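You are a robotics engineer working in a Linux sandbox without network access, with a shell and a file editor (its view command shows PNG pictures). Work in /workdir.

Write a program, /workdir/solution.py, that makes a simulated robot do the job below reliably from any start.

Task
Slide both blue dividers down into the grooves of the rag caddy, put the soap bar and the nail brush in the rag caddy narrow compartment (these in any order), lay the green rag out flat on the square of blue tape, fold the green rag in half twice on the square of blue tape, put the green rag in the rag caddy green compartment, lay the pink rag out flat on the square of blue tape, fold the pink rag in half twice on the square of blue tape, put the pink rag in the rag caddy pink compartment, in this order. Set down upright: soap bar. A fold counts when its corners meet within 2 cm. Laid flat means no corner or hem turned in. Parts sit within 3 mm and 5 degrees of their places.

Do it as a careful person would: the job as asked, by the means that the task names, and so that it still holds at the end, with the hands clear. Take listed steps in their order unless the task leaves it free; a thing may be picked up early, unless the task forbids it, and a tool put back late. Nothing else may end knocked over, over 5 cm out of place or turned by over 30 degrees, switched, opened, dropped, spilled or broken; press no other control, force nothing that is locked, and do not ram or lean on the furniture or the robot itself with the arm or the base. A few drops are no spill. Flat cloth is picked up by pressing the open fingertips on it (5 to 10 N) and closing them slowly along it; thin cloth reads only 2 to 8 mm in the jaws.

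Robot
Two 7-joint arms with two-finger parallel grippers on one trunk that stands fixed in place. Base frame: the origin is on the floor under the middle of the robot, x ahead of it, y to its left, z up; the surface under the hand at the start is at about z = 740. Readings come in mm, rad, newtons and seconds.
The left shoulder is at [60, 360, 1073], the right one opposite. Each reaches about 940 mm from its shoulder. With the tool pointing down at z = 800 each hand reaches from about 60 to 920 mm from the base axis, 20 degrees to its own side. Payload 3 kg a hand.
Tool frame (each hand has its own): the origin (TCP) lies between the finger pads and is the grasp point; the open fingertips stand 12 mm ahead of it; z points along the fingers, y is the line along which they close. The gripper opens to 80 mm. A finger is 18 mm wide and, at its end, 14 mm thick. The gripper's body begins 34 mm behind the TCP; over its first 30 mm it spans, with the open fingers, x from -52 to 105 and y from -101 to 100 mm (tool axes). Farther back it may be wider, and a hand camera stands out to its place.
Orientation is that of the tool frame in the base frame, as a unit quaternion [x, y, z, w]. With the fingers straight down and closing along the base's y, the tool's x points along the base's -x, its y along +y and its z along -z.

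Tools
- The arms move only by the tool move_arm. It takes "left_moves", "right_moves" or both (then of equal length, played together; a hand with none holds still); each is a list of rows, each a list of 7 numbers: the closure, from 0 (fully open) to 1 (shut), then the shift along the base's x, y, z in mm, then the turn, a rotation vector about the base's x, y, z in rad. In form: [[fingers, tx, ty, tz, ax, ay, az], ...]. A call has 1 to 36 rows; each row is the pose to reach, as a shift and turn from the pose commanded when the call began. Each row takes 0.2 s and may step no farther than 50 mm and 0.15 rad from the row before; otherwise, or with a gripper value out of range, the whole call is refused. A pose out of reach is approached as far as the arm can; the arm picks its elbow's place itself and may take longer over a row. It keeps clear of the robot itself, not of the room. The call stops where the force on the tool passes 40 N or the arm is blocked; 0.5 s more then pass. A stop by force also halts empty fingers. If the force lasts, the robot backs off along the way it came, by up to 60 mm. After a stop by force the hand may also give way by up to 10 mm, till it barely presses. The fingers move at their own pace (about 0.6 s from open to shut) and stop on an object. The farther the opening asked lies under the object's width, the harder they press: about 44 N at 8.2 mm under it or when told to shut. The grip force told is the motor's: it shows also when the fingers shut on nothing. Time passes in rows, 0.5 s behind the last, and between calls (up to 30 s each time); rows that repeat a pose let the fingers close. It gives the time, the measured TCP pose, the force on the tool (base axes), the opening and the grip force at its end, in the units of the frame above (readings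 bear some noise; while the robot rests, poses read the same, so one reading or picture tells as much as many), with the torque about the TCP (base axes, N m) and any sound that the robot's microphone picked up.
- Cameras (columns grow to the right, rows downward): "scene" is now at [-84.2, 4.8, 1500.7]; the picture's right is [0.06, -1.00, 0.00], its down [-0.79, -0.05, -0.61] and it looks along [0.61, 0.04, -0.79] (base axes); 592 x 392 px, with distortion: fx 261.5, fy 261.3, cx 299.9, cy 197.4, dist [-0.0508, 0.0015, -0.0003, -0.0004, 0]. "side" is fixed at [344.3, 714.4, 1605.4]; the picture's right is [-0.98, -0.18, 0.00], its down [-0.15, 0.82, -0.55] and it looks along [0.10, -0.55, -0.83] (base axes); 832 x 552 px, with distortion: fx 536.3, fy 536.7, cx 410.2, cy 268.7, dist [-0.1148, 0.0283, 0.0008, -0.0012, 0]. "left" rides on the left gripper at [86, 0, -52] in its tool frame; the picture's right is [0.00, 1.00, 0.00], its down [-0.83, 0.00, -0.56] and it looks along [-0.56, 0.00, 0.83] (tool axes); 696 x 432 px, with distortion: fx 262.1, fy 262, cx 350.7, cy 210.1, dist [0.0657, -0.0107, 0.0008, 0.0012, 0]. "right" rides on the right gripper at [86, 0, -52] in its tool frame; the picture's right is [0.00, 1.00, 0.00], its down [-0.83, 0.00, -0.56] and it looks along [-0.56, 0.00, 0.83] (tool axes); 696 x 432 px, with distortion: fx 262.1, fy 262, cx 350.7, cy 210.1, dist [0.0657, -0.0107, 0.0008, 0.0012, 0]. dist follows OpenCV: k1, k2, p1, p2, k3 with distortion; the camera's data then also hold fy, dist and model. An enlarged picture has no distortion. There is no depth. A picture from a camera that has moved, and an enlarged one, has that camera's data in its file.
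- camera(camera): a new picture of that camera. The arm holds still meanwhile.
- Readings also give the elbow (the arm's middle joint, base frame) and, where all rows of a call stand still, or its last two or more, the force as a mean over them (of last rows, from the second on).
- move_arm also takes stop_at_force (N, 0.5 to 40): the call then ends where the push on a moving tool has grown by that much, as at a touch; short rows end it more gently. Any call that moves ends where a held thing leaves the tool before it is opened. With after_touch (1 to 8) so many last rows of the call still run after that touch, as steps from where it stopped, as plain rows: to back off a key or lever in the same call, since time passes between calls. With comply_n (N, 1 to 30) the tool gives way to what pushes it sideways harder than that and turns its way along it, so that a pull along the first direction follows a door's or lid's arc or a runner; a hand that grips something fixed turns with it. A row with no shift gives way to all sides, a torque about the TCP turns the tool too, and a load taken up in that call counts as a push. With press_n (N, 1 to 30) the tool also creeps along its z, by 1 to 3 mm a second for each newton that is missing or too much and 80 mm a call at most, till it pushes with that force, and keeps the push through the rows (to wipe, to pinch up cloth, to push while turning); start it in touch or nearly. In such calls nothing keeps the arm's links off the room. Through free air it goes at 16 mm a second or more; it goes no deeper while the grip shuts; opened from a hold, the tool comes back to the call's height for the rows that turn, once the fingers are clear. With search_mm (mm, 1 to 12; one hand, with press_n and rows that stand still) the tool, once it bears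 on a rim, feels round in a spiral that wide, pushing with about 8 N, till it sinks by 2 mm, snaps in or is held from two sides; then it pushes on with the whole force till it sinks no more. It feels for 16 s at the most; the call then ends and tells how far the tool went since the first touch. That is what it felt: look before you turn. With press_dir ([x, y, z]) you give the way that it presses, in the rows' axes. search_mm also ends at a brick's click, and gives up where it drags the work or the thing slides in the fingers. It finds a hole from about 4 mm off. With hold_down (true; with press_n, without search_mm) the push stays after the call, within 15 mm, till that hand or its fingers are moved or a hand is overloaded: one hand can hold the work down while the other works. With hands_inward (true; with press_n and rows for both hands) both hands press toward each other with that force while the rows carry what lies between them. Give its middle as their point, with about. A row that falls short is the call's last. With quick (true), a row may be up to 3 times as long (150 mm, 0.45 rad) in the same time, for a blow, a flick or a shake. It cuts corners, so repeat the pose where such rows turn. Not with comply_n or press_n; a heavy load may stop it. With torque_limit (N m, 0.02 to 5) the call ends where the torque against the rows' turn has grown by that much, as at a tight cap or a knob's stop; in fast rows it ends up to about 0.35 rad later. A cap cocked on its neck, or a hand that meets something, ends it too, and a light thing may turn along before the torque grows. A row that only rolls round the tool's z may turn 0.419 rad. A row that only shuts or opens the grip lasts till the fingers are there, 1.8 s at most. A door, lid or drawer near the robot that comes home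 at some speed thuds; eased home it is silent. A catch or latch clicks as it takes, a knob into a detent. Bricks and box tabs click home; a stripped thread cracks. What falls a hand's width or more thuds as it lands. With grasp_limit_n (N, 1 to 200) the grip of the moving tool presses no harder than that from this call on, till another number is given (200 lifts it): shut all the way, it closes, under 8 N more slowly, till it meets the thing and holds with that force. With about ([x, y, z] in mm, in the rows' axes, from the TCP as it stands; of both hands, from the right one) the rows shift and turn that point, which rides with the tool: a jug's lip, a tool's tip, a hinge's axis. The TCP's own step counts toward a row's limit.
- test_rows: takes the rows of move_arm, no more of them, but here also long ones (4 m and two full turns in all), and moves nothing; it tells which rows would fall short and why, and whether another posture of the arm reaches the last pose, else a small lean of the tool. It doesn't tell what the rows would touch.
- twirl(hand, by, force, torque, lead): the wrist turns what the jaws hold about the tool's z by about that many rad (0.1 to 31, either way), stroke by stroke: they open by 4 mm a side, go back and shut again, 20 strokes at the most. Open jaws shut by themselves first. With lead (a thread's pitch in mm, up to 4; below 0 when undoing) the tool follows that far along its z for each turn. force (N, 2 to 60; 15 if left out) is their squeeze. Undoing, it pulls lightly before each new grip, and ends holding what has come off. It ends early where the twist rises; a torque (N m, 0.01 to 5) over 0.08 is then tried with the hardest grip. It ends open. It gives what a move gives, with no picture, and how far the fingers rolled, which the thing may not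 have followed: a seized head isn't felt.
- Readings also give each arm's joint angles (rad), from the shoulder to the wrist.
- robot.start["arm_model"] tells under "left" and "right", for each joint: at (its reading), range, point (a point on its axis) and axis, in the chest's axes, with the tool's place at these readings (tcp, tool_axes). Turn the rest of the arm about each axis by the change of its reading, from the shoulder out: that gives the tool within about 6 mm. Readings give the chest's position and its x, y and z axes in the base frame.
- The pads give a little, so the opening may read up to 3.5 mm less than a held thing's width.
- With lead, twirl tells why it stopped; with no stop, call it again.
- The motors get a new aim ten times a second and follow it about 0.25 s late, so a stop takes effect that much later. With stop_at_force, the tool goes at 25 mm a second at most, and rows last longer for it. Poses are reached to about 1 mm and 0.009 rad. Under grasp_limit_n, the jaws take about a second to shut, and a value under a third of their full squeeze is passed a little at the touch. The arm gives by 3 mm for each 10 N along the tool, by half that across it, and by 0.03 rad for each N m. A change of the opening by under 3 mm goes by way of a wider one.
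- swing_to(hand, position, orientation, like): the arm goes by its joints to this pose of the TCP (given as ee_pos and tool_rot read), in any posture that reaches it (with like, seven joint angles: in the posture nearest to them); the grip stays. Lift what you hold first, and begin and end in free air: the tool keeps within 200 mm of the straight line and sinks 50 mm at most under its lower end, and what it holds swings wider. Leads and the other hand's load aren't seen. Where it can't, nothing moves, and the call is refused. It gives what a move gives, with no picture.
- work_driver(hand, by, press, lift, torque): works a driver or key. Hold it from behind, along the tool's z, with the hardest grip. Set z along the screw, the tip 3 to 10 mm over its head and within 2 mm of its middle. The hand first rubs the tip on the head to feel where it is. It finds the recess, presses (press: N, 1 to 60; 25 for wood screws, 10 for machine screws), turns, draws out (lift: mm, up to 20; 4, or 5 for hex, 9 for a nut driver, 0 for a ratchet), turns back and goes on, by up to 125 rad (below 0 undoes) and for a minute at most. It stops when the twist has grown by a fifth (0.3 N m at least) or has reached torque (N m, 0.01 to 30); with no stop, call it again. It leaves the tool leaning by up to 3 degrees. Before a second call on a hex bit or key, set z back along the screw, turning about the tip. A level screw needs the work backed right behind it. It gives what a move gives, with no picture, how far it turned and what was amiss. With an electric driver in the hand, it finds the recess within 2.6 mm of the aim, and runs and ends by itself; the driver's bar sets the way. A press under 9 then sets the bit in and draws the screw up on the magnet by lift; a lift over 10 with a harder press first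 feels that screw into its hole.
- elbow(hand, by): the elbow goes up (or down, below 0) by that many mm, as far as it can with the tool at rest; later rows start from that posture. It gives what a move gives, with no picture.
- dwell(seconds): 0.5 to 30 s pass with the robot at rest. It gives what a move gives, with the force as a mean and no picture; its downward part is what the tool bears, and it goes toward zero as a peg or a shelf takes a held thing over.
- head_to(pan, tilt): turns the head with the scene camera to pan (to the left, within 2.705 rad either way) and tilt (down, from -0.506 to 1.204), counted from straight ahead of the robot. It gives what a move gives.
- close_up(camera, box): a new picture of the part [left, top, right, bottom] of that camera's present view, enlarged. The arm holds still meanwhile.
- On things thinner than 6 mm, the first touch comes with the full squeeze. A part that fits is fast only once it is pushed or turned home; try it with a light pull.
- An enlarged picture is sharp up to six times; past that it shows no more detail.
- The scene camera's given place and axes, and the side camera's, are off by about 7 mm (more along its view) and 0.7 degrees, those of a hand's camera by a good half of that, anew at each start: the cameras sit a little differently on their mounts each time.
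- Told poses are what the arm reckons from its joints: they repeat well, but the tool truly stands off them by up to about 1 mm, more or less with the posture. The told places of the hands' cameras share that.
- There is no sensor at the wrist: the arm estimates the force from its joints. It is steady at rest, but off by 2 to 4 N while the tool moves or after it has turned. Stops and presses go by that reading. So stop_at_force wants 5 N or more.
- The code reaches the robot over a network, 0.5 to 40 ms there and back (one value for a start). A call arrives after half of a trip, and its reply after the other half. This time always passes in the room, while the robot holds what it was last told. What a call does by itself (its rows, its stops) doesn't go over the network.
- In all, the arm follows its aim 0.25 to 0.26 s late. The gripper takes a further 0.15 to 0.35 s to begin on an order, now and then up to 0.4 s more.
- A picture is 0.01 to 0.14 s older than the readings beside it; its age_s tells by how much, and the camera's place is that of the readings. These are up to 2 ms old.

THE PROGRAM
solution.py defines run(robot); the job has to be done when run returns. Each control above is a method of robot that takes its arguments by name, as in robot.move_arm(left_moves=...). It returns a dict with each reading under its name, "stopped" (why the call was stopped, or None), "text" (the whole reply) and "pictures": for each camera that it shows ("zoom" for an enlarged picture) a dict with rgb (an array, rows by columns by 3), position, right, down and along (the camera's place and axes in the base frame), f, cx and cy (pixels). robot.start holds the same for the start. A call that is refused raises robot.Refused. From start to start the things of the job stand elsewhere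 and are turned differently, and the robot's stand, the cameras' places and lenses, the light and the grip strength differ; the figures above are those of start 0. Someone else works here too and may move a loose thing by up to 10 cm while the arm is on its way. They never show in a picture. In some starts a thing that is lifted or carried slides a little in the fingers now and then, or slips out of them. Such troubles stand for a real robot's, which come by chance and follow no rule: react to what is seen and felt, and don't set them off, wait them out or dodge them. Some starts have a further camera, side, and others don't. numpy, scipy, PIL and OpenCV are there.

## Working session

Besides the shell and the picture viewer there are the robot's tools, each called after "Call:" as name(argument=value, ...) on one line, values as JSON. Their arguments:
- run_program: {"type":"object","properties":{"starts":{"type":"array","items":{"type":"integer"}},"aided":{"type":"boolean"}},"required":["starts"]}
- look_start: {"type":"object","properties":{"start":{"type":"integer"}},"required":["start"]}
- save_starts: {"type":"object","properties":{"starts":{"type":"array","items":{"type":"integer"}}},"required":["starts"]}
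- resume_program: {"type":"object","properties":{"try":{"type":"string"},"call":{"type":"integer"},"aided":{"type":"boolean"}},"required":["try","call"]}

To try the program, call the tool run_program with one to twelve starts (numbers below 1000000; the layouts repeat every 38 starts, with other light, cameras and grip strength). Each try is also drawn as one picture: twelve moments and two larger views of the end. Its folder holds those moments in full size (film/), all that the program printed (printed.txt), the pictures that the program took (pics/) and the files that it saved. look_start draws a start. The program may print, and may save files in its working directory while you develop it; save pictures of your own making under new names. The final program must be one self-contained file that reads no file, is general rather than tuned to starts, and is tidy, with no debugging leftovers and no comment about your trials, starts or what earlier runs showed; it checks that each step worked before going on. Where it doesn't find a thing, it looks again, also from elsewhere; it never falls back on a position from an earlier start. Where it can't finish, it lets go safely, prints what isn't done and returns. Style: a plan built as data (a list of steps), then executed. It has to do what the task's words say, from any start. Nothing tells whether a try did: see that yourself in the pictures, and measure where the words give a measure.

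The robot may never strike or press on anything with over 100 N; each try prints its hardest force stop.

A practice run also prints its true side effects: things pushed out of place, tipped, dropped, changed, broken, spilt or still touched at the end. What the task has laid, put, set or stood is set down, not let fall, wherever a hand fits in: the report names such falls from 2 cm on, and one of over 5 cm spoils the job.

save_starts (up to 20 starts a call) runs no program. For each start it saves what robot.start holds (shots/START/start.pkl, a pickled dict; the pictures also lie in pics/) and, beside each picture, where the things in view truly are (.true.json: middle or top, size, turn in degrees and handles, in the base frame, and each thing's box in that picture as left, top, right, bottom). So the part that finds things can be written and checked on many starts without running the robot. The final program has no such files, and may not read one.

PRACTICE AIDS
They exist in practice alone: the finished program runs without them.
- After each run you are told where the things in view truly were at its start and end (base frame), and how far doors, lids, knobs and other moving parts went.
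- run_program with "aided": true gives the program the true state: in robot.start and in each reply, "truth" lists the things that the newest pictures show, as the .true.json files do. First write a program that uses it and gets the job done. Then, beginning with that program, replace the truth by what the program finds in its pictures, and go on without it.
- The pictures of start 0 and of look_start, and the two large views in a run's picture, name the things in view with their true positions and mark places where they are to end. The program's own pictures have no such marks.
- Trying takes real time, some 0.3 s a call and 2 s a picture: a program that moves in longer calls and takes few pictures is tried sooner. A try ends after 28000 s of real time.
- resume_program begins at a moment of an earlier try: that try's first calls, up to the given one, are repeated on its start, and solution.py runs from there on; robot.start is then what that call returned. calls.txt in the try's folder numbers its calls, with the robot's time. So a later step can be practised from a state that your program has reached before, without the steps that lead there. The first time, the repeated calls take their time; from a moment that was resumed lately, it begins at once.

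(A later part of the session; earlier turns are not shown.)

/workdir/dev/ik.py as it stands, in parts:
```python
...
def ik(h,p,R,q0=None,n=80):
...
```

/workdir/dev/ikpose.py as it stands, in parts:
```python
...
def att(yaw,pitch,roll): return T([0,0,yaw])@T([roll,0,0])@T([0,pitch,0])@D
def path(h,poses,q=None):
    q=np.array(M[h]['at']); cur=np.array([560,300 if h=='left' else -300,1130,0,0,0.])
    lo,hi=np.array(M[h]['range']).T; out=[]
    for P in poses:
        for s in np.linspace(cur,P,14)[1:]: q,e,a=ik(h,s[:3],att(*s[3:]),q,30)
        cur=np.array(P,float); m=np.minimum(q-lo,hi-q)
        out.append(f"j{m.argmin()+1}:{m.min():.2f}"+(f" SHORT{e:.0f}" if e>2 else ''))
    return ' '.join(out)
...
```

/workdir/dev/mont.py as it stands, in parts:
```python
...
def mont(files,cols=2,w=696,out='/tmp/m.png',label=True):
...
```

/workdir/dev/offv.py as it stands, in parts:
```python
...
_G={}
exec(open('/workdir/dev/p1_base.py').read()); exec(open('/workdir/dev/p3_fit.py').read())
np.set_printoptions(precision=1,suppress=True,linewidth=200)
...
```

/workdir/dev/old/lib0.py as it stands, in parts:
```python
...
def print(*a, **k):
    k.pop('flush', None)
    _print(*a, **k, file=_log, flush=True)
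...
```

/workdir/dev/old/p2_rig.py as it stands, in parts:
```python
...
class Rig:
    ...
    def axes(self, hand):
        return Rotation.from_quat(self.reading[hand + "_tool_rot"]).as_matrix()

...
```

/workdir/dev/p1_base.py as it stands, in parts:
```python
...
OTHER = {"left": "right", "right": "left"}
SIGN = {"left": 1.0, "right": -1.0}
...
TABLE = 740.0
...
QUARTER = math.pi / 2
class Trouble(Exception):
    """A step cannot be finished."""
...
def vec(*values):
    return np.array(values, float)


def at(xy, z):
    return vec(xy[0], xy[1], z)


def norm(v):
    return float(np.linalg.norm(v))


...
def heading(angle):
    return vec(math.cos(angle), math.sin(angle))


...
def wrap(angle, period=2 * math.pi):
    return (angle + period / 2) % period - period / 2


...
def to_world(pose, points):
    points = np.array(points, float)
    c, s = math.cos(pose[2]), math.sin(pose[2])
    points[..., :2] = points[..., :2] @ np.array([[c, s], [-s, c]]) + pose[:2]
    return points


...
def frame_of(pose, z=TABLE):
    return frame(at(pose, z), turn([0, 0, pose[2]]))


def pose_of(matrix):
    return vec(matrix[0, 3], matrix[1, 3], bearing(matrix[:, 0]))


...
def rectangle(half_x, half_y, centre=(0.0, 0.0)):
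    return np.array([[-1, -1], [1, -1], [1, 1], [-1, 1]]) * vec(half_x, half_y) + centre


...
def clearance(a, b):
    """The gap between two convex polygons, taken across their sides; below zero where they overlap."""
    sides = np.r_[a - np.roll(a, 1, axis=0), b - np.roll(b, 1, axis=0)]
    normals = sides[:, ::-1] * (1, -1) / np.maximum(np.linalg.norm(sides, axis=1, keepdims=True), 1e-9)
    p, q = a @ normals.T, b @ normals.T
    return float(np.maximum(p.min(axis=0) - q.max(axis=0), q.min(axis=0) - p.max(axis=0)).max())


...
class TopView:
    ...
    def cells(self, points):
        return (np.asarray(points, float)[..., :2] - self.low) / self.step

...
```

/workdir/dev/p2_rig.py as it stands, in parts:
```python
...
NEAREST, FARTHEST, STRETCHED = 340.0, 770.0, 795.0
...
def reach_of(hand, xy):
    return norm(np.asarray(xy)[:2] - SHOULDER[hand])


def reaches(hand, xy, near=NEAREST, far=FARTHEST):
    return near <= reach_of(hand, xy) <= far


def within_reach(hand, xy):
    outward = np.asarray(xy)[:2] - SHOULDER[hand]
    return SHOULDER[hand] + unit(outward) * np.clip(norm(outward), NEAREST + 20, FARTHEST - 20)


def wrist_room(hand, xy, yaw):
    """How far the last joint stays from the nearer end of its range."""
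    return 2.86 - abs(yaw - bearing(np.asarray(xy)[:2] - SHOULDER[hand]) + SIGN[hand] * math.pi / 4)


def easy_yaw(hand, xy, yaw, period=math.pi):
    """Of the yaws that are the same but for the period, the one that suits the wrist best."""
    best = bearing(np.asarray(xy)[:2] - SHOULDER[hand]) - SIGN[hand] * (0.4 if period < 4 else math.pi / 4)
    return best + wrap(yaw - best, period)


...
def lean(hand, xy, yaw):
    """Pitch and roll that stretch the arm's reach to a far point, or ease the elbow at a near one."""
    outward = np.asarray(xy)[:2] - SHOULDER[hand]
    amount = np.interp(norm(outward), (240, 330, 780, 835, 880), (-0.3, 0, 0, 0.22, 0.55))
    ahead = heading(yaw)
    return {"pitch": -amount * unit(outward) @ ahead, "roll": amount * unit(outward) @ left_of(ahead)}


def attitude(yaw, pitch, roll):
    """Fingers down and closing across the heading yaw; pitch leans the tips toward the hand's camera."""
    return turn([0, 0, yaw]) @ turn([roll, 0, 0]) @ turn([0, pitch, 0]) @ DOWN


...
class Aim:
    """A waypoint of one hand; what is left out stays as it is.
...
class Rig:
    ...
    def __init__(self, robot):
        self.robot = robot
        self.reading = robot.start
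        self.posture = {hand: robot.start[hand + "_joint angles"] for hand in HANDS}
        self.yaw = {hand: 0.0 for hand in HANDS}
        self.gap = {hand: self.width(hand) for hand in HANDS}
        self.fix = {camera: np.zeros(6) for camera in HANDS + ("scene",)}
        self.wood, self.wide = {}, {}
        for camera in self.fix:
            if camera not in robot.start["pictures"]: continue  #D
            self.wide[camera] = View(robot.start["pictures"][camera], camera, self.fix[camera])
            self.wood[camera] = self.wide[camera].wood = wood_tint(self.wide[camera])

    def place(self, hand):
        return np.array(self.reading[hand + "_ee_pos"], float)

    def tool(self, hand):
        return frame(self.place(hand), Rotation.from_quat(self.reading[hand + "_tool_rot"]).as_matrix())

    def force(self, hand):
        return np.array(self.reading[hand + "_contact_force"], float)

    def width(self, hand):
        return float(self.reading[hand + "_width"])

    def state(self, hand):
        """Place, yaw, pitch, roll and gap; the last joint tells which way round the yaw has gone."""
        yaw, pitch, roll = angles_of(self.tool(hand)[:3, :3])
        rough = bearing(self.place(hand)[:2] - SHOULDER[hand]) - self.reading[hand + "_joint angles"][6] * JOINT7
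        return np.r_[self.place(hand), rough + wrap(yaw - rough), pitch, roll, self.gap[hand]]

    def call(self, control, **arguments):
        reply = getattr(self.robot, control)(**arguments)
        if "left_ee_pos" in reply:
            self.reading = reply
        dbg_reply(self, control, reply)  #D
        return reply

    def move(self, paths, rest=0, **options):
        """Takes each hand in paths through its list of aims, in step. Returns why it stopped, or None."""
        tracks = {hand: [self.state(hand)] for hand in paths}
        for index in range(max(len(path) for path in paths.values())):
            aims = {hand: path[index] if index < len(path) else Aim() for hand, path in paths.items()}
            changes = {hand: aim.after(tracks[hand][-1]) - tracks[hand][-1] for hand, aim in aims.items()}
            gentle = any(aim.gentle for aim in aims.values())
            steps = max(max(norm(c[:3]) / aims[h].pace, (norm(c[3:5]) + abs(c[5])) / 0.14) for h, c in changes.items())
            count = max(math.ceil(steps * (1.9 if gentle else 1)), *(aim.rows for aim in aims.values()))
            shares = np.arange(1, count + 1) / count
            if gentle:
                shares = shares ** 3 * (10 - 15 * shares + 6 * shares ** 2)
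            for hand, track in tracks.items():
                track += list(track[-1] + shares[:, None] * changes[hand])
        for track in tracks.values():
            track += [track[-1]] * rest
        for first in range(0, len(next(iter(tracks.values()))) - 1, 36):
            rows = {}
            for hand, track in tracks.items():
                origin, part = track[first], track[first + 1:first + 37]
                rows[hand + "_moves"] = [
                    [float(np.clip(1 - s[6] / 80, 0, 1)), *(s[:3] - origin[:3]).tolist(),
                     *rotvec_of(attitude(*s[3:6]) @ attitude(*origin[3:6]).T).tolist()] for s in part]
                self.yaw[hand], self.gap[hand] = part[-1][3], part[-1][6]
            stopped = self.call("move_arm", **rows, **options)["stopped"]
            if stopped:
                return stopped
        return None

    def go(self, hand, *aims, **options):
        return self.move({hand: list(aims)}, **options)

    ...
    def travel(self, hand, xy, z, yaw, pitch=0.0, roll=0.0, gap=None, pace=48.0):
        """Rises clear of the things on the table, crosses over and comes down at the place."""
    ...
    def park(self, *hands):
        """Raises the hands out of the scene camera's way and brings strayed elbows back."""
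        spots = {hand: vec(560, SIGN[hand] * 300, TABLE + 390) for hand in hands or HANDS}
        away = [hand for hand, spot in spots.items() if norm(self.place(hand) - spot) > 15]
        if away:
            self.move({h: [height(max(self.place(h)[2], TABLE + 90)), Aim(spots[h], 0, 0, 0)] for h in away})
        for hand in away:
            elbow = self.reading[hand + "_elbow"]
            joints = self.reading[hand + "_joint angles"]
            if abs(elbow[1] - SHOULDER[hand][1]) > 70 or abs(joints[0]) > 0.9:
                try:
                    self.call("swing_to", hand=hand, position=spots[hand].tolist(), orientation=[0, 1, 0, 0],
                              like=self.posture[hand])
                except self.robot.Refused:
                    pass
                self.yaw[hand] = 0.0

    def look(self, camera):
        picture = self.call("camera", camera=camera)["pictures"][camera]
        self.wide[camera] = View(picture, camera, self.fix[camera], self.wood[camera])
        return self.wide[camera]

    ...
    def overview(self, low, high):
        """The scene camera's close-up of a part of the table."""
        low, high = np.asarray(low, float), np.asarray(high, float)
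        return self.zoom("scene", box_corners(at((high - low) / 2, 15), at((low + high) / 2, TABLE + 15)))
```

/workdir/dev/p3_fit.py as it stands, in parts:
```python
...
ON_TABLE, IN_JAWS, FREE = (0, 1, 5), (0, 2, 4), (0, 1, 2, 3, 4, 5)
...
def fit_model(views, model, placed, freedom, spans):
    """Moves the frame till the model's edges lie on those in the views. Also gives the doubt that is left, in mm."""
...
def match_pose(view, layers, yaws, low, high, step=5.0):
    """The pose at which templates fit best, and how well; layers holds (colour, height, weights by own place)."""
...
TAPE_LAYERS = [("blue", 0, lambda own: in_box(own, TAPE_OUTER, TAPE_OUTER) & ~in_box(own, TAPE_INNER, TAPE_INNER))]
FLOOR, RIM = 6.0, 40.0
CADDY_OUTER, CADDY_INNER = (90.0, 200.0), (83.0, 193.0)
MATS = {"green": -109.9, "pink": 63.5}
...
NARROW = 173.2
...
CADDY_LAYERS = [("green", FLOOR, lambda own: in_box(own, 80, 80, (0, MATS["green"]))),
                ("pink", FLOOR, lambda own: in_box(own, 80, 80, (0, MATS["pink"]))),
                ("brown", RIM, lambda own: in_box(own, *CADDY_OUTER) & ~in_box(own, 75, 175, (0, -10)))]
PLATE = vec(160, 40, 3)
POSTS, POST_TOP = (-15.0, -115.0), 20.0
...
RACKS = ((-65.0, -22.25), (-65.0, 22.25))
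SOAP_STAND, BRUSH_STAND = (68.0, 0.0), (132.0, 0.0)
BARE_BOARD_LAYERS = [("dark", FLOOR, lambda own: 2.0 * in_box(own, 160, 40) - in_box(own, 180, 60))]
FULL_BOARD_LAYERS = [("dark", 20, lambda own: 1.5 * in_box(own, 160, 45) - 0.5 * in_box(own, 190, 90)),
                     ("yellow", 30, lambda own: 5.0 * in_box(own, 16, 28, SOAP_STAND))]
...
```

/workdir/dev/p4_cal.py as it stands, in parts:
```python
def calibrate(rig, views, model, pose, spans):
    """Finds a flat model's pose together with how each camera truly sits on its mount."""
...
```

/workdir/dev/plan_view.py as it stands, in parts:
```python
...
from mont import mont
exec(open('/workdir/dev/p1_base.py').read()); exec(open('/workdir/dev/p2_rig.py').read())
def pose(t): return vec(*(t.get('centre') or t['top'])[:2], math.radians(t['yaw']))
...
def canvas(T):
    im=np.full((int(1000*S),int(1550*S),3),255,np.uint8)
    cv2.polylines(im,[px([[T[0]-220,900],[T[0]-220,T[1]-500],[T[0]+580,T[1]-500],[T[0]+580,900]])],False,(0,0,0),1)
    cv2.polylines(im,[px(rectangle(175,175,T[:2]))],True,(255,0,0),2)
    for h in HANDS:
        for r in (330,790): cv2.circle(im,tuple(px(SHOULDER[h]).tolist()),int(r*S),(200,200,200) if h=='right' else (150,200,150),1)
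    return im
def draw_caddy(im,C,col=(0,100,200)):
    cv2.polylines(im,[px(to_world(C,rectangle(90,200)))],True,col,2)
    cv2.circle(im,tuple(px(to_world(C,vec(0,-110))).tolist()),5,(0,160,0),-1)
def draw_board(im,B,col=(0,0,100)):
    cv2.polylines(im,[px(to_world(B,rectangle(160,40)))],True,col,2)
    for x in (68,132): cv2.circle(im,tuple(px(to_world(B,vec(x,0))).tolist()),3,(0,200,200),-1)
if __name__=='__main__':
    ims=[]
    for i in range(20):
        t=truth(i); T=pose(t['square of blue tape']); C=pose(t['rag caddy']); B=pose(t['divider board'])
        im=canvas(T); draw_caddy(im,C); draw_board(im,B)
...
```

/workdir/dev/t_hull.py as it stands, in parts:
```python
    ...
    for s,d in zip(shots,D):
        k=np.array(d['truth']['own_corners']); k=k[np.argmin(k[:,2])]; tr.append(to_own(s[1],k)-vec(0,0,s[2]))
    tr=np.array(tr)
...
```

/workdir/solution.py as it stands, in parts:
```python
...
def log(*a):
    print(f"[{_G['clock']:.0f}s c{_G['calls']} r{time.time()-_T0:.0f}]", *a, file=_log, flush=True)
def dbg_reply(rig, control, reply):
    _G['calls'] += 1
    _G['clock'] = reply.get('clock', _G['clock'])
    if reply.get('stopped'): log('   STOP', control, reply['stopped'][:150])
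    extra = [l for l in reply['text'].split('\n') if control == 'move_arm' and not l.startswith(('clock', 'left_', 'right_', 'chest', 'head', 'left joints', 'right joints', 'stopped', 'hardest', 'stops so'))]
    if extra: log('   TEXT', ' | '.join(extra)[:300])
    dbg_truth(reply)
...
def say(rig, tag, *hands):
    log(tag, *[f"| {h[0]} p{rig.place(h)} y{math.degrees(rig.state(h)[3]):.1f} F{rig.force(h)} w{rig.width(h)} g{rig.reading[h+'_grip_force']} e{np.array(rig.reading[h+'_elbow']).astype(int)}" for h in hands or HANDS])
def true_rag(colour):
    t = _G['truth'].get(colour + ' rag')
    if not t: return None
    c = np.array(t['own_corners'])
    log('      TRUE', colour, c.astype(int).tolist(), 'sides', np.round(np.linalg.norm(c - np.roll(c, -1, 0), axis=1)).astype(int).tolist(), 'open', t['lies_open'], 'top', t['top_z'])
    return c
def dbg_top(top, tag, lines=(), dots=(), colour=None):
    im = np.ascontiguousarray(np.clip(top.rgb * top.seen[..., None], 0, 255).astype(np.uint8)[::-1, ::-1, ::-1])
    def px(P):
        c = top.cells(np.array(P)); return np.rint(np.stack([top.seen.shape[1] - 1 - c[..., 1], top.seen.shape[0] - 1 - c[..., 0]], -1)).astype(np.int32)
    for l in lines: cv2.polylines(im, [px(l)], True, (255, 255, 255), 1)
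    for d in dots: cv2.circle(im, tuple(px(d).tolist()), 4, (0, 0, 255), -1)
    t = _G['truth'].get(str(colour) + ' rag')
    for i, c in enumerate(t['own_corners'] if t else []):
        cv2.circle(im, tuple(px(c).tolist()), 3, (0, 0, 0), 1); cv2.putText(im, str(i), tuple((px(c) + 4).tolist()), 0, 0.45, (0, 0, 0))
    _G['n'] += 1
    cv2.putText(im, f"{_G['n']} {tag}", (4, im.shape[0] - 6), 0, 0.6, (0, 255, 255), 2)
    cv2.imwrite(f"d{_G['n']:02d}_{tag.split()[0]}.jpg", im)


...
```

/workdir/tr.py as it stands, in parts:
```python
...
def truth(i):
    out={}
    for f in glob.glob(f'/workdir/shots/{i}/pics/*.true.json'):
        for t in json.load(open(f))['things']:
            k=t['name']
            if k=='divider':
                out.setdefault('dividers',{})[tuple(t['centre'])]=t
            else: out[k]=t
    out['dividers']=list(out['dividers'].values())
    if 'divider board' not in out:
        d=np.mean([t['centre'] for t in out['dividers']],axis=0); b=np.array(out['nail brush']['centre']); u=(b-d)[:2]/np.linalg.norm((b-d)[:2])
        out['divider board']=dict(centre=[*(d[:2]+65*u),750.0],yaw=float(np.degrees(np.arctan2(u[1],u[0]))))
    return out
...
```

```bash
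cd /workdir/dev; python3 - <<'E'
s=open('/workdir/dev/p2_rig.py').read()
s=s.replace("""SHOULDER[hand]) - self.reading[hand + "_joint angles"][6] * JOINT7""","""SHOULDER[hand]) + SIGN[hand] * self.reading[hand + "_joint angles"][6]""")
s=s.replace("""        self.yaw = {hand: 0.0 for hand in HANDS}\n""","")
s=s.replace("""                self.yaw[hand], self.gap[hand] = part[-1][3], part[-1][6]""","""                self.gap[hand] = part[-1][6]""")
s=s.replace("""                self.yaw[hand] = 0.0\n""","")
open('/workdir/dev/p2_rig.py','w').write(s)
import sys; sys.path.insert(0,'/workdir/dev')
from ikpose import *
for h,S in (('left',1),('right',-1)):
    q=None
    for pitch in (0,-0.6,-1.2,-1.57,-1.9):
        p=np.array([520,S*30,1000.]); q,e,a=ik(h,p,att(-S*1.57,pitch,0),q); print(h,pitch,round(math.atan2(p[1]-S*360,p[0]-60)+S*q[6],2),end=' | ')
    print()
E
cat > p5_slide.py <<'E'


# ---------------------------------------------------------------- what is known of the table


class Loose:
    """The caddy or the board. A handle is (own place, own heading of the hand, height, open gap, width)."""

    def __init__(self, name, half, model, layers, handles):
        self.name, self.half, self.model, self.layers, self.handles = name, half, model, layers, handles
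        self.pose = None
        self.home = None

    def footprint(self, pose=None):
        return to_world(self.pose if pose is None else pose, rectangle(*self.half))

    def spot(self, own):
        return to_world(self.pose, vec(*own))


class Job:
    def __init__(self, robot):
        self.rig = Rig(robot)
        self.square = None
        self.caddy = Loose("rag caddy", CADDY_OUTER, caddy_model, CADDY_LAYERS,
                           [((x, y), QUARTER, RIM - 1, 38, 7) for y in (20, -110) for x in (-86.5, 86.5)])
        self.board = Loose("divider board", PLATE[:2], board_model, FULL_BOARD_LAYERS,
                           [((x, 0), 0.0, POST_TOP + 2, 80, 66) for x in POSTS])
        self.rags = {}

    def bench(self):
        """Opposite corners of the part of the table that is searched and used."""
        return self.square[:2] + (-205, -490), self.square[:2] + (570, 830)

    def work_area(self):
        """The part of the table that the rags and the hands sweep while a rag is flattened and folded."""
        low, high = self.square[:2] + (-200, -190), vec(725, self.square[1] + 245)
        return rectangle(*(high - low) / 2, (low + high) / 2)


def find_square(job):
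    """Finds the tape, and learns from it how the cameras sit."""
    rig = job.rig
    for pan in (None, 0.0, 0.3, -0.3):
        if pan is not None:
            rig.park()
            rig.call("head_to", pan=pan, tilt=0.9)
            rig.look("scene")
        score, rough = match_pose(rig.wide["scene"], TAPE_LAYERS, np.radians(np.arange(-44, 46, 2)),
                                  vec(100, -600), vec(1000, 600), 4.0)
        if score < 0.25:
            continue
        views = []
        for ahead, aside, above, yaw in ((-110, 150, 280, 0.3), (0, 170, 260, 1.57), (130, 170, 220, 2.6)):
            rig.move({h: [Aim((max(rough[0] + ahead, 430), rough[1] + SIGN[h] * aside, TABLE + above),
                              yaw=-SIGN[h] * yaw, gap=80)] for h in HANDS}, rest=1)
            views += [rig.look(hand) for hand in HANDS]
        rig.park()
        views.append(rig.overview(rough[:2] - 200, rough[:2] + 200))
        job.square = calibrate(rig, views, tape_model, rough, (14.0, 4.0))
        if job.square is not None:
            return
    raise Trouble("the square of tape is not in sight")


def survey(job, *things):
    """Finds things anywhere on the table with the scene camera, turning the head if need be."""
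    rig = job.rig
    rig.park()
    low, high = job.bench()
    for pan in (None, 0.45, -0.25, 0.06):
        if pan is not None:
            rig.call("head_to", pan=pan, tilt=0.9)
            rig.look("scene")
        wide = rig.overview(low + (60, 100), high - (60, 150))
        lost = []
        for thing in things:
            score, pose = match_pose(wide, thing.layers, np.radians(np.arange(0, 360, 4)), low, high)
            if thing.layers is BARE_BOARD_LAYERS:
                pose[2] = thing.pose[2] + wrap(pose[2] - thing.pose[2], math.pi)
            close = rig.overview(pose[:2] - 200, pose[:2] + 200)
            placed, doubt = fit_model([close], thing.model, frame_of(pose), ON_TABLE, (22, 8, 4))
            dbg_pose(f'survey score {score:.2f} doubt {doubt:.2f}', thing.name, pose_of(placed), pose)  #D
            if score > 0.45:
                thing.pose = pose_of(placed) if doubt < 3 else pose
            else:
                lost.append(thing)
        things = lost
        if not things:
            return
    raise Trouble(f"the {things[0].name} is not in sight")


def recheck(job, thing, view):
    """Takes a thing's pose from a hand's picture. False if it is not about where it was."""
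    placed, doubt = fit_model([view], thing.model, frame_of(thing.pose), ON_TABLE, (14, 5, 2))
    dbg_pose(f'recheck doubt {doubt:.2f}', thing.name, pose_of(placed))  #D
    if doubt > 1.3:
        return False
    thing.pose = pose_of(placed)
    return True


def inspect(job, thing, hand):
    """Looks down on a thing from across its length. False if it is not about where it was."""
    xy = within_reach(hand, thing.pose)
    across = thing.pose[2] + (QUARTER if thing is job.board else 0.0)
    yaws = [easy_yaw(hand, xy, across + k * math.pi, 2 * math.pi) for k in (0, 1)]
    yaw = max(yaws, key=lambda a: heading(a) @ (thing.pose[:2] - xy) + 15 * wrist_room(hand, xy, a)
              - 1000 * (wrist_room(hand, xy, a) < 0.3))
    job.rig.travel(hand, within_reach(hand, xy - 15 * heading(yaw)), TABLE + 170, yaw, gap=80)
    return recheck(job, thing, job.rig.look(hand))


def locate(job, thing, hand):
    for _ in range(3):
        if inspect(job, thing, hand):
            return
        survey(job, thing)
    raise Trouble(f"the {thing.name} cannot be made out")


# ---------------------------------------------------------------- sliding the caddy and the board


def poses_between(start, goal, step):
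    count = math.ceil((norm(goal[:2] - start[:2]) + 200 * abs(goal[2] - start[2])) / step)
    return np.linspace(start, goal, max(count, 1) + 1)


def obstacles(job, thing):
    other = job.board if thing is job.caddy else job.caddy
    return [other.footprint()] + list(job.rags.values())


def find_hold(job, thing, start, goal, far):
    """A hand, a handle and the hand's first yaw with which the thing slides straight from start to goal."""
    poses = poses_between(start, goal, 25.0)
    others = obstacles(job, thing)
    for other in others:
        least = min(10.0, *(clearance(thing.footprint(p), other) - 1 for p in (start, goal)))
        if any(clearance(thing.footprint(p), other) < least for p in poses):
            return None
    holds = []
    for hand, (rank, handle) in itertools.product(HANDS, enumerate(thing.handles)):
        own, across, _, gap, _ = handle
        spots = [to_world(p, vec(*own)) for p in poses]
        if not all(reaches(hand, xy, 315, far) for xy in spots):
            continue
        fingers = to_world(vec(*own, across), rectangle(12, gap / 2 + 16))
        if any(clearance(to_world(p, fingers), others[0]) < 0 for p in poses):
            continue
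        yaw = easy_yaw(hand, (spots[0] + spots[-1]) / 2, (start[2] + goal[2]) / 2 + across) - (goal[2] - start[2]) / 2
        if all(wrist_room(hand, xy, yaw + p[2] - start[2]) > 0.3 for xy, p in zip(spots, poses)):
            holds.append((max(reach_of(hand, xy) for xy in spots) + 40 * rank, hand, handle, yaw))
    return min(holds, key=lambda hold: hold[0])[1:] if holds else None


def plan_slide(job, thing, near, suits):
    """The first leg of a way, of one or two legs, to the pose nearest to near that suits."""
    far = 850.0 if thing.layers is FULL_BOARD_LAYERS else STRETCHED
    low, high = job.bench()

    def poses_round(centre, step, turns):
        shifts = np.arange(-420, 421, step)
        offsets = np.array(list(itertools.product(shifts, shifts, turns)))
        cost = np.hypot(offsets[:, 0], offsets[:, 1]) + 160 * np.abs(offsets[:, 2])
        for pose in centre + offsets[np.argsort(cost)]:
            if any(reaches(hand, to_world(pose, vec(*handle[0])), 315, STRETCHED)
                   for hand in HANDS for handle in thing.handles):
                yield pose

    def is_free(pose):
        corners = thing.footprint(pose)
        return (corners > low).all() and (corners < high).all() and all(
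            clearance(corners, other) > 3 for other in obstacles(job, thing))

    centre = np.r_[near[:2], thing.pose[2] + wrap(near[2] - thing.pose[2])]
    fine = (centre + vec(x, y, 0) for x, y in sorted(itertools.product(range(-28, 29, 7), repeat=2), key=norm))
    poses = itertools.chain(fine, poses_round(centre, 20, np.arange(-6, 7) * 0.26))
    goals = list(itertools.islice((pose for pose in poses if suits(pose) and is_free(pose)), 150))
    for goal in goals:
        hold = find_hold(job, thing, thing.pose, goal, far)
        if hold:
            return goal, hold
    for via in itertools.islice(filter(is_free, poses_round(thing.pose, 60, np.arange(-2, 3) * 0.5)), 150):
        hold = find_hold(job, thing, thing.pose, via, far)
        if hold and any(find_hold(job, thing, via, goal, STRETCHED) for goal in goals[::12]):
            return via, hold
    return None


def slide(job, thing, goal, hold):
    """Takes the thing by a handle and slides it along the table, unless it has been moved meanwhile."""
    rig = job.rig
    hand, (own, _, level, gap, width), yaw = hold
    planned = thing.pose
    rig.park(OTHER[hand])
    locate(job, thing, hand)
    if norm(thing.footprint() - thing.footprint(planned)) > 40:
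        return
    yaw += wrap(thing.pose[2] - planned[2])
    grip = thing.spot(own)
    leaning = lean(hand, grip, yaw) if reach_of(hand, grip) > STRETCHED else {"pitch": 0.0, "roll": 0.0}
    z = TABLE + level + 12 * abs(leaning["roll"])
    above = at(grip, z) - 55 * attitude(yaw, **leaning)[:, 2]
    rig.travel(hand, above, above[2], yaw, **leaning, gap=gap)
    blocked = rig.go(hand, Aim(at(grip, z), pace=12), stop_at_force=12)
    if not blocked:
        rig.go(hand, Aim(gap=0))
        say(rig, 'slide grip', hand)  #D
    if not blocked and abs(rig.width(hand) - width) < 5 + width / 6:
        start = thing.pose
        if thing.home is None:
            thing.home = start
        goal = np.r_[goal[:2], start[2] + wrap(goal[2] - start[2])]
        rig.go(hand, *[Aim(at(to_world(p, vec(*own)), z + 0.3), yaw + p[2] - start[2])
                       for p in poses_between(start, goal, 9.0)[1:]], stop_at_force=25)
        say(rig, 'slid', hand)  #D
        angle = start[2] + rig.state(hand)[3] - yaw
        thing.pose = np.r_[rig.place(hand)[:2] - to_world(vec(0, 0, angle), vec(*own)), angle]
    rig.go(hand, Aim(gap=gap))
    rig.go(hand, Aim(rig.place(hand) - 60 * rig.tool(hand)[:3, 2], pace=25))
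    locate(job, thing, hand)


def shift(job, thing, near, suits):
    """Slides a thing till its pose suits; suits takes a pose and the margin to keep."""
    for _ in range(6):
        if suits(thing.pose, 0.0):
            return
        leg = plan_slide(job, thing, near(), lambda pose: suits(pose, 8.0))
        log('plan', thing.name, thing.pose, leg)  #D
        if leg is None:
            break
        slide(job, thing, *leg)
    if not suits(thing.pose, 0.0):
        raise Trouble(f"the {thing.name} could not be slid where it is needed")


def place_caddy(job):
    """Puts the caddy beside the work area with all its compartments in the left hand's reach."""
    spots = np.array([(x, y) for x in (-55, 55) for y in (MATS["green"], MATS["pink"], NARROW)])

    def suits(pose, margin):
        return clearance(job.caddy.footprint(pose), job.work_area()) >= margin and all(
            reaches("left", xy, NEAREST - 10 + margin, FARTHEST - margin) for xy in to_world(pose, spots))

    shift(job, job.caddy, lambda: job.caddy.pose, suits)


def fetch_board(job):
    """Brings all that stands on the board into the left hand's reach."""
    spots = np.array([*RACKS, SOAP_STAND, BRUSH_STAND])

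    def suits(pose, margin):
        return clearance(job.board.footprint(pose), job.caddy.footprint()) >= 22 + margin and all(
            reaches("left", xy, NEAREST + margin, FARTHEST - margin) for xy in to_world(pose, spots))

    shift(job, job.board, lambda: job.board.pose, suits)


def clear_board(job):
    """Slides the empty board out of the work area, as near to where it belongs as may be."""
    board = job.board
    board.layers = BARE_BOARD_LAYERS
    shift(job, board, lambda: board.pose if board.home is None else board.home,
          lambda pose, margin: clearance(board.footprint(pose), job.work_area()) >= margin)


def put_back(job):
    """Returns the board and the caddy to where they stood."""
    moved = [thing for thing in (job.board, job.caddy) if thing.home is not None]
    job.rags.clear()
    survey(job, *moved)
    for attempt, thing in enumerate(moved + moved):
        def suits(pose, margin):
            return norm(pose[:2] - thing.home[:2]) <= 38 - margin and abs(wrap(pose[2] - thing.home[2])) < 0.3

        try:
            shift(job, thing, lambda: thing.home, suits)
        except Trouble:
            if attempt >= len(moved):
                raise
E
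cat > dbg.py <<'E'


import time, pickle
_log = open('log.txt', 'w')
_T0 = time.time()
_G = {'n': 0, 'truth': {}, 'clock': 0, 'calls': 0}
np.set_printoptions(precision=1, suppress=True, linewidth=200)
def log(*a):
    print(f"[{_G['clock']:.0f}s c{_G['calls']} r{time.time()-_T0:.0f}]", *a, file=_log, flush=True)
def dbg_reply(rig, control, reply):
    _G['calls'] += 1
    _G['clock'] = reply.get('clock', _G['clock'])
    if reply.get('stopped'): log('   STOP', control, reply['stopped'][:110])
    extra = [l for l in reply['text'].split('\n') if control == 'move_arm' and not l.startswith(('clock', 'left_', 'right_', 'chest', 'head', 'left joints', 'right joints', 'stopped', 'hardest', 'stops so'))]
    if extra: log('   TEXT', ' | '.join(extra)[:220])
    dbg_truth(reply)
def dbg_truth(reply):
    if reply.get('truth'):
        _G['truth'].pop('dividers', None) if any(t['name'] == 'divider' for t in reply['truth']) else None
        for t in reply['truth']:
            if t['name'] == 'divider': _G['truth'].setdefault('dividers', []).append(t)
            else: _G['truth'][t['name']] = t
def tpose(name):
    t = _G['truth'].get(name)
    return vec(*(t.get('centre') or t['top'])[:2], math.radians(t['yaw'])) if t else None
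def dbg_pose(tag, name, *poses):
    t = tpose(name)
    log(tag, name, _G.get('fit'), *[np.r_[p[:2], math.degrees(p[2])] if t is None else np.r_[p[:2] - t[:2], math.degrees(wrap(p[2] - t[2]))] for p in poses])
def dbg_box(tag, name, placed):
    ts = _G['truth'].get('dividers', []) if name == 'divider' else [_G['truth'][name]] if name in _G['truth'] else []
    t = min(ts, key=lambda t: norm(t['centre'] - placed[:3, 3])) if ts else None
    log(tag, name, _G.get('fit'), placed[:3, 3], 'tilt', round(math.degrees(math.acos(min(1, placed[2, 2]))), 1), *(['err', placed[:3, 3] - t['centre'], 'true tilt', t['tilt']] if t else []))
def say(rig, tag, *hands):
    log(tag, *[f"| {h[0]} p{rig.place(h)} y{math.degrees(rig.state(h)[3]):.1f} F{rig.force(h)} w{rig.width(h)}" for h in hands or HANDS])
def true_rag(colour):
    t = _G['truth'].get(colour + ' rag')
    if not t: return None
    c = np.array(t['own_corners'])
    log('      TRUE', colour, c.astype(int).tolist(), 'sides', np.round(np.linalg.norm(c - np.roll(c, -1, 0), axis=1)).astype(int).tolist(), 'open', t['lies_open'], 'top', t['top_z'])
    return c
def dbg_top(top, tag, lines=(), dots=(), colour=None):
    im = np.ascontiguousarray(np.clip(top.rgb * top.seen[..., None], 0, 255).astype(np.uint8)[::-1, ::-1, ::-1])
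    def px(P):
        c = top.cells(np.array(P)); return np.rint(np.stack([top.seen.shape[1] - 1 - c[..., 1], top.seen.shape[0] - 1 - c[..., 0]], -1)).astype(np.int32)
    for l in lines: cv2.polylines(im, [px(l)], True, (255, 255, 255), 1)
    for d in dots: cv2.circle(im, tuple(px(d).tolist()), 4, (0, 0, 255), -1)
    t = _G['truth'].get(str(colour) + ' rag')
    for i, c in enumerate(t['own_corners'] if t else []):
        cv2.circle(im, tuple(px(c).tolist()), 3, (0, 0, 0), 1); cv2.putText(im, str(i), tuple((px(c) + 4).tolist()), 0, 0.45, (0, 0, 0))
    _G['n'] += 1
    cv2.putText(im, f"{_G['n']} {tag}", (4, im.shape[0] - 6), 0, 0.6, (0, 255, 255), 2)
    cv2.imwrite(f"d{_G['n']:02d}_{tag.split()[0]}.jpg", im)
def keep(views, tag, **more):
    out = [dict(rgb=v.rgb.astype(np.uint8), camera=v.camera, view=dict(position=v.place, right=v.axes[0], down=v.axes[1], along=v.axes[2], f=v.focal[0], fy=v.focal[1], cx=v.centre[0], cy=v.centre[1], dist=v.dist), wood=v.wood, truth=dict(_G['truth']), **more) for v in views]
    _G['n'] += 1
    pickle.dump(out, open(f"k{_G['n']:02d}_{tag}.pkl", 'wb'))
def dbg_state(job):
    rig = job.rig
    st = dict(fix={k: v.tolist() for k, v in rig.fix.items()}, wood={k: v.tolist() for k, v in rig.wood.items()}, posture=rig.posture, gap=rig.gap,
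              square=None if job.square is None else job.square.tolist(), things=[(None if t.pose is None else t.pose.tolist(), None if t.home is None else t.home.tolist()) for t in (job.caddy, job.board)])
    _G.setdefault('states', {})[_G['calls']] = st
    pickle.dump(_G['states'], open('states.pkl', 'wb'))
E
cat > t_plan.py <<'E'
import sys
exec(open('/workdir/dev/plan_view.py').read().split("if __name__")[0])
G=_G={}
exec(open('/workdir/dev/p3_fit.py').read()); exec(open('/workdir/dev/p5_slide.py').read())
import time
log=lambda *a:None
Rig=lambda r:None
legs=[]
def slide(job,thing,goal,hold):
    if thing.home is None: thing.home=thing.pose
    legs.append((thing.name[0],hold[0][0],hold[1][0],int(norm(goal[:2]-thing.pose[:2])),int(math.degrees(goal[2]-thing.pose[2]))))
    thing.pose=goal
def survey(*a): pass
ims=[]
for i in range(20):
    t=truth(i); job=Job(None); job.square=pose(t['square of blue tape'])*(1,1,0); job.caddy.pose=pose(t['rag caddy']); job.board.pose=pose(t['divider board'])
    job.rags={c:np.array(t[c+' rag']['corners'])[:,:2] for c in ('green','pink')}
    im=canvas(job.square); draw_caddy(im,job.caddy.pose,(200,200,200)); draw_board(im,job.board.pose,(200,200,200)); legs.clear(); t0=time.time()
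    cv2.polylines(im,[px(job.work_area())],True,(255,200,200),1)
    try:
        place_caddy(job); draw_caddy(im,job.caddy.pose); fetch_board(job); draw_board(im,job.board.pose,(0,150,0)); clear_board(job); draw_board(im,job.board.pose); legs.append('|'); put_back(job)
    except Trouble as e: legs.append(str(e))
    print(i,round(time.time()-t0,1),str(legs).replace("'",""))
    cv2.putText(im,str(i),(5,20),0,0.7,(0,0,0),2); ims.append(im)
mont(ims,5,372,label=False)
E
python3 t_plan.py
```

```text
left 0 -1.54 | left -0.6 -2.32 | left -1.2 -3.01 | left -1.57 -3.24 | left -1.9 -3.38 | 
right 0 1.55 | right -0.6 2.32 | right -1.2 3.01 | right -1.57 3.23 | right -1.9 3.37 | 
0 3.5 [(r, l, (86.5, 20), 89, 0), (d, l, (-15.0, 0), 312, 0), |, (d, l, (-15.0, 0), 312, 0), (r, l, (86.5, 20), 89, 0)]
1 4.5 [(r, l, (-86.5, -110), 39, 0), (d, l, (-115.0, 0), 144, 0), (d, l, (-115.0, 0), 266, -29), |, (d, l, (-115.0, 0), 141, 29), (r, l, (-86.5, -110), 39, 0)]
2 1.9 [(r, l, (-86.5, 20), 107, 0), (d, r, (-115.0, 0), 100, 0), (d, r, (-115.0, 0), 297, 0), |, (d, r, (-115.0, 0), 197, 0), (r, l, (-86.5, 20), 107, 0)]
3 2.4 [(d, r, (-115.0, 0), 382, 59), |, (d, r, (-115.0, 0), 382, -59)]
4 2.1 [(r, l, (86.5, 20), 260, 0), (d, r, (-15.0, 0), 228, 0), (d, r, (-115.0, 0), 208, -14), |, (r, l, (86.5, 20), 260, 0)]
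5 2.5 [(r, l, (-86.5, 20), 120, 0), (d, r, (-115.0, 0), 188, 0), (d, r, (-115.0, 0), 394, 0), |, (d, r, (-115.0, 0), 243, 0), (r, l, (-86.5, 20), 120, 0)]
6 1.9 [(r, l, (-86.5, 20), 40, 0), (d, r, (-115.0, 0), 170, 0), (d, r, (-115.0, 0), 286, 44), |, (d, r, (-115.0, 0), 120, -44), (r, l, (-86.5, 20), 40, 0)]
7 1.8 [(r, l, (-86.5, -110), 126, 0), (d, l, (-15.0, 0), 89, 0), (d, l, (-15.0, 0), 89, 44), |, (d, l, (-15.0, 0), 9, -44), (r, l, (-86.5, -110), 126, 0)]
8 2.5 [(r, l, (86.5, 20), 379, 0), (d, r, (-15.0, 0), 113, 0), (d, r, (-15.0, 0), 223, 0), |, (d, r, (-15.0, 0), 121, 0), (r, l, (86.5, 20), 379, 0)]
9 2.3 [(r, l, (-86.5, -110), 60, 0), (d, r, (-15.0, 0), 25, 0), (d, r, (-15.0, 0), 223, 14), |, (d, r, (-15.0, 0), 200, -14), (r, l, (-86.5, -110), 60, 0)]
10 1.7 [(r, l, (-86.5, 20), 240, 0), (d, r, (-115.0, 0), 152, 0), (d, r, (-115.0, 0), 174, 0), |, (r, l, (-86.5, 20), 240, 0)]
11 2.0 [(r, l, (86.5, 20), 160, 0), (d, r, (-115.0, 0), 178, 0), (d, r, (-115.0, 0), 297, 0), |, (d, r, (-115.0, 0), 134, 0), (r, l, (86.5, 20), 160, 0)]
12 1.4 [(r, l, (-86.5, -110), 20, -14), (d, r, (-115.0, 0), 84, 0), (d, r, (-115.0, 0), 152, 0), |, (d, r, (-115.0, 0), 80, 0)]
13 1.7 [(r, l, (-86.5, 20), 63, 0), (d, r, (-15.0, 0), 268, 0), (d, r, (-15.0, 0), 256, 0), |, (r, l, (-86.5, 20), 63, 0)]
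14 1.4 [(r, l, (-86.5, 20), 28, 0), (d, r, (-115.0, 0), 19, 0), (d, r, (-115.0, 0), 214, 0), |, (d, r, (-115.0, 0), 200, 0)]
15 2.7 [(r, l, (86.5, 20), 60, 0), (d, l, (-115.0, 0), 380, -29), |, (d, l, (-115.0, 0), 380, 29), (r, l, (86.5, 20), 60, 0)]
16 2.0 [(r, l, (-86.5, 20), 184, 0), (d, l, (-15.0, 0), 120, 0), (d, l, (-115.0, 0), 189, 0), |, (d, l, (-115.0, 0), 84, 0), (r, l, (-86.5, 20), 184, 0)]
17 2.6 [(r, l, (86.5, 20), 208, 0), (d, r, (-115.0, 0), 141, 0), (d, r, (-115.0, 0), 354, -14), |, (d, r, (-115.0, 0), 240, 14), (r, l, (86.5, 20), 208, 0)]
18 1.9 [(r, l, (-86.5, 20), 100, 0), (d, r, (-115.0, 0), 126, 0), (d, r, (-115.0, 0), 316, 0), |, (d, r, (-115.0, 0), 189, 0), (r, l, (-86.5, 20), 100, 0)]
19 1.4 [(r, l, (86.5, 20), 240, 0), (d, l, (-15.0, 0), 28, 0), (d, l, (-15.0, 0), 42, 0), |, (r, l, (86.5, 20), 240, 0)]
```

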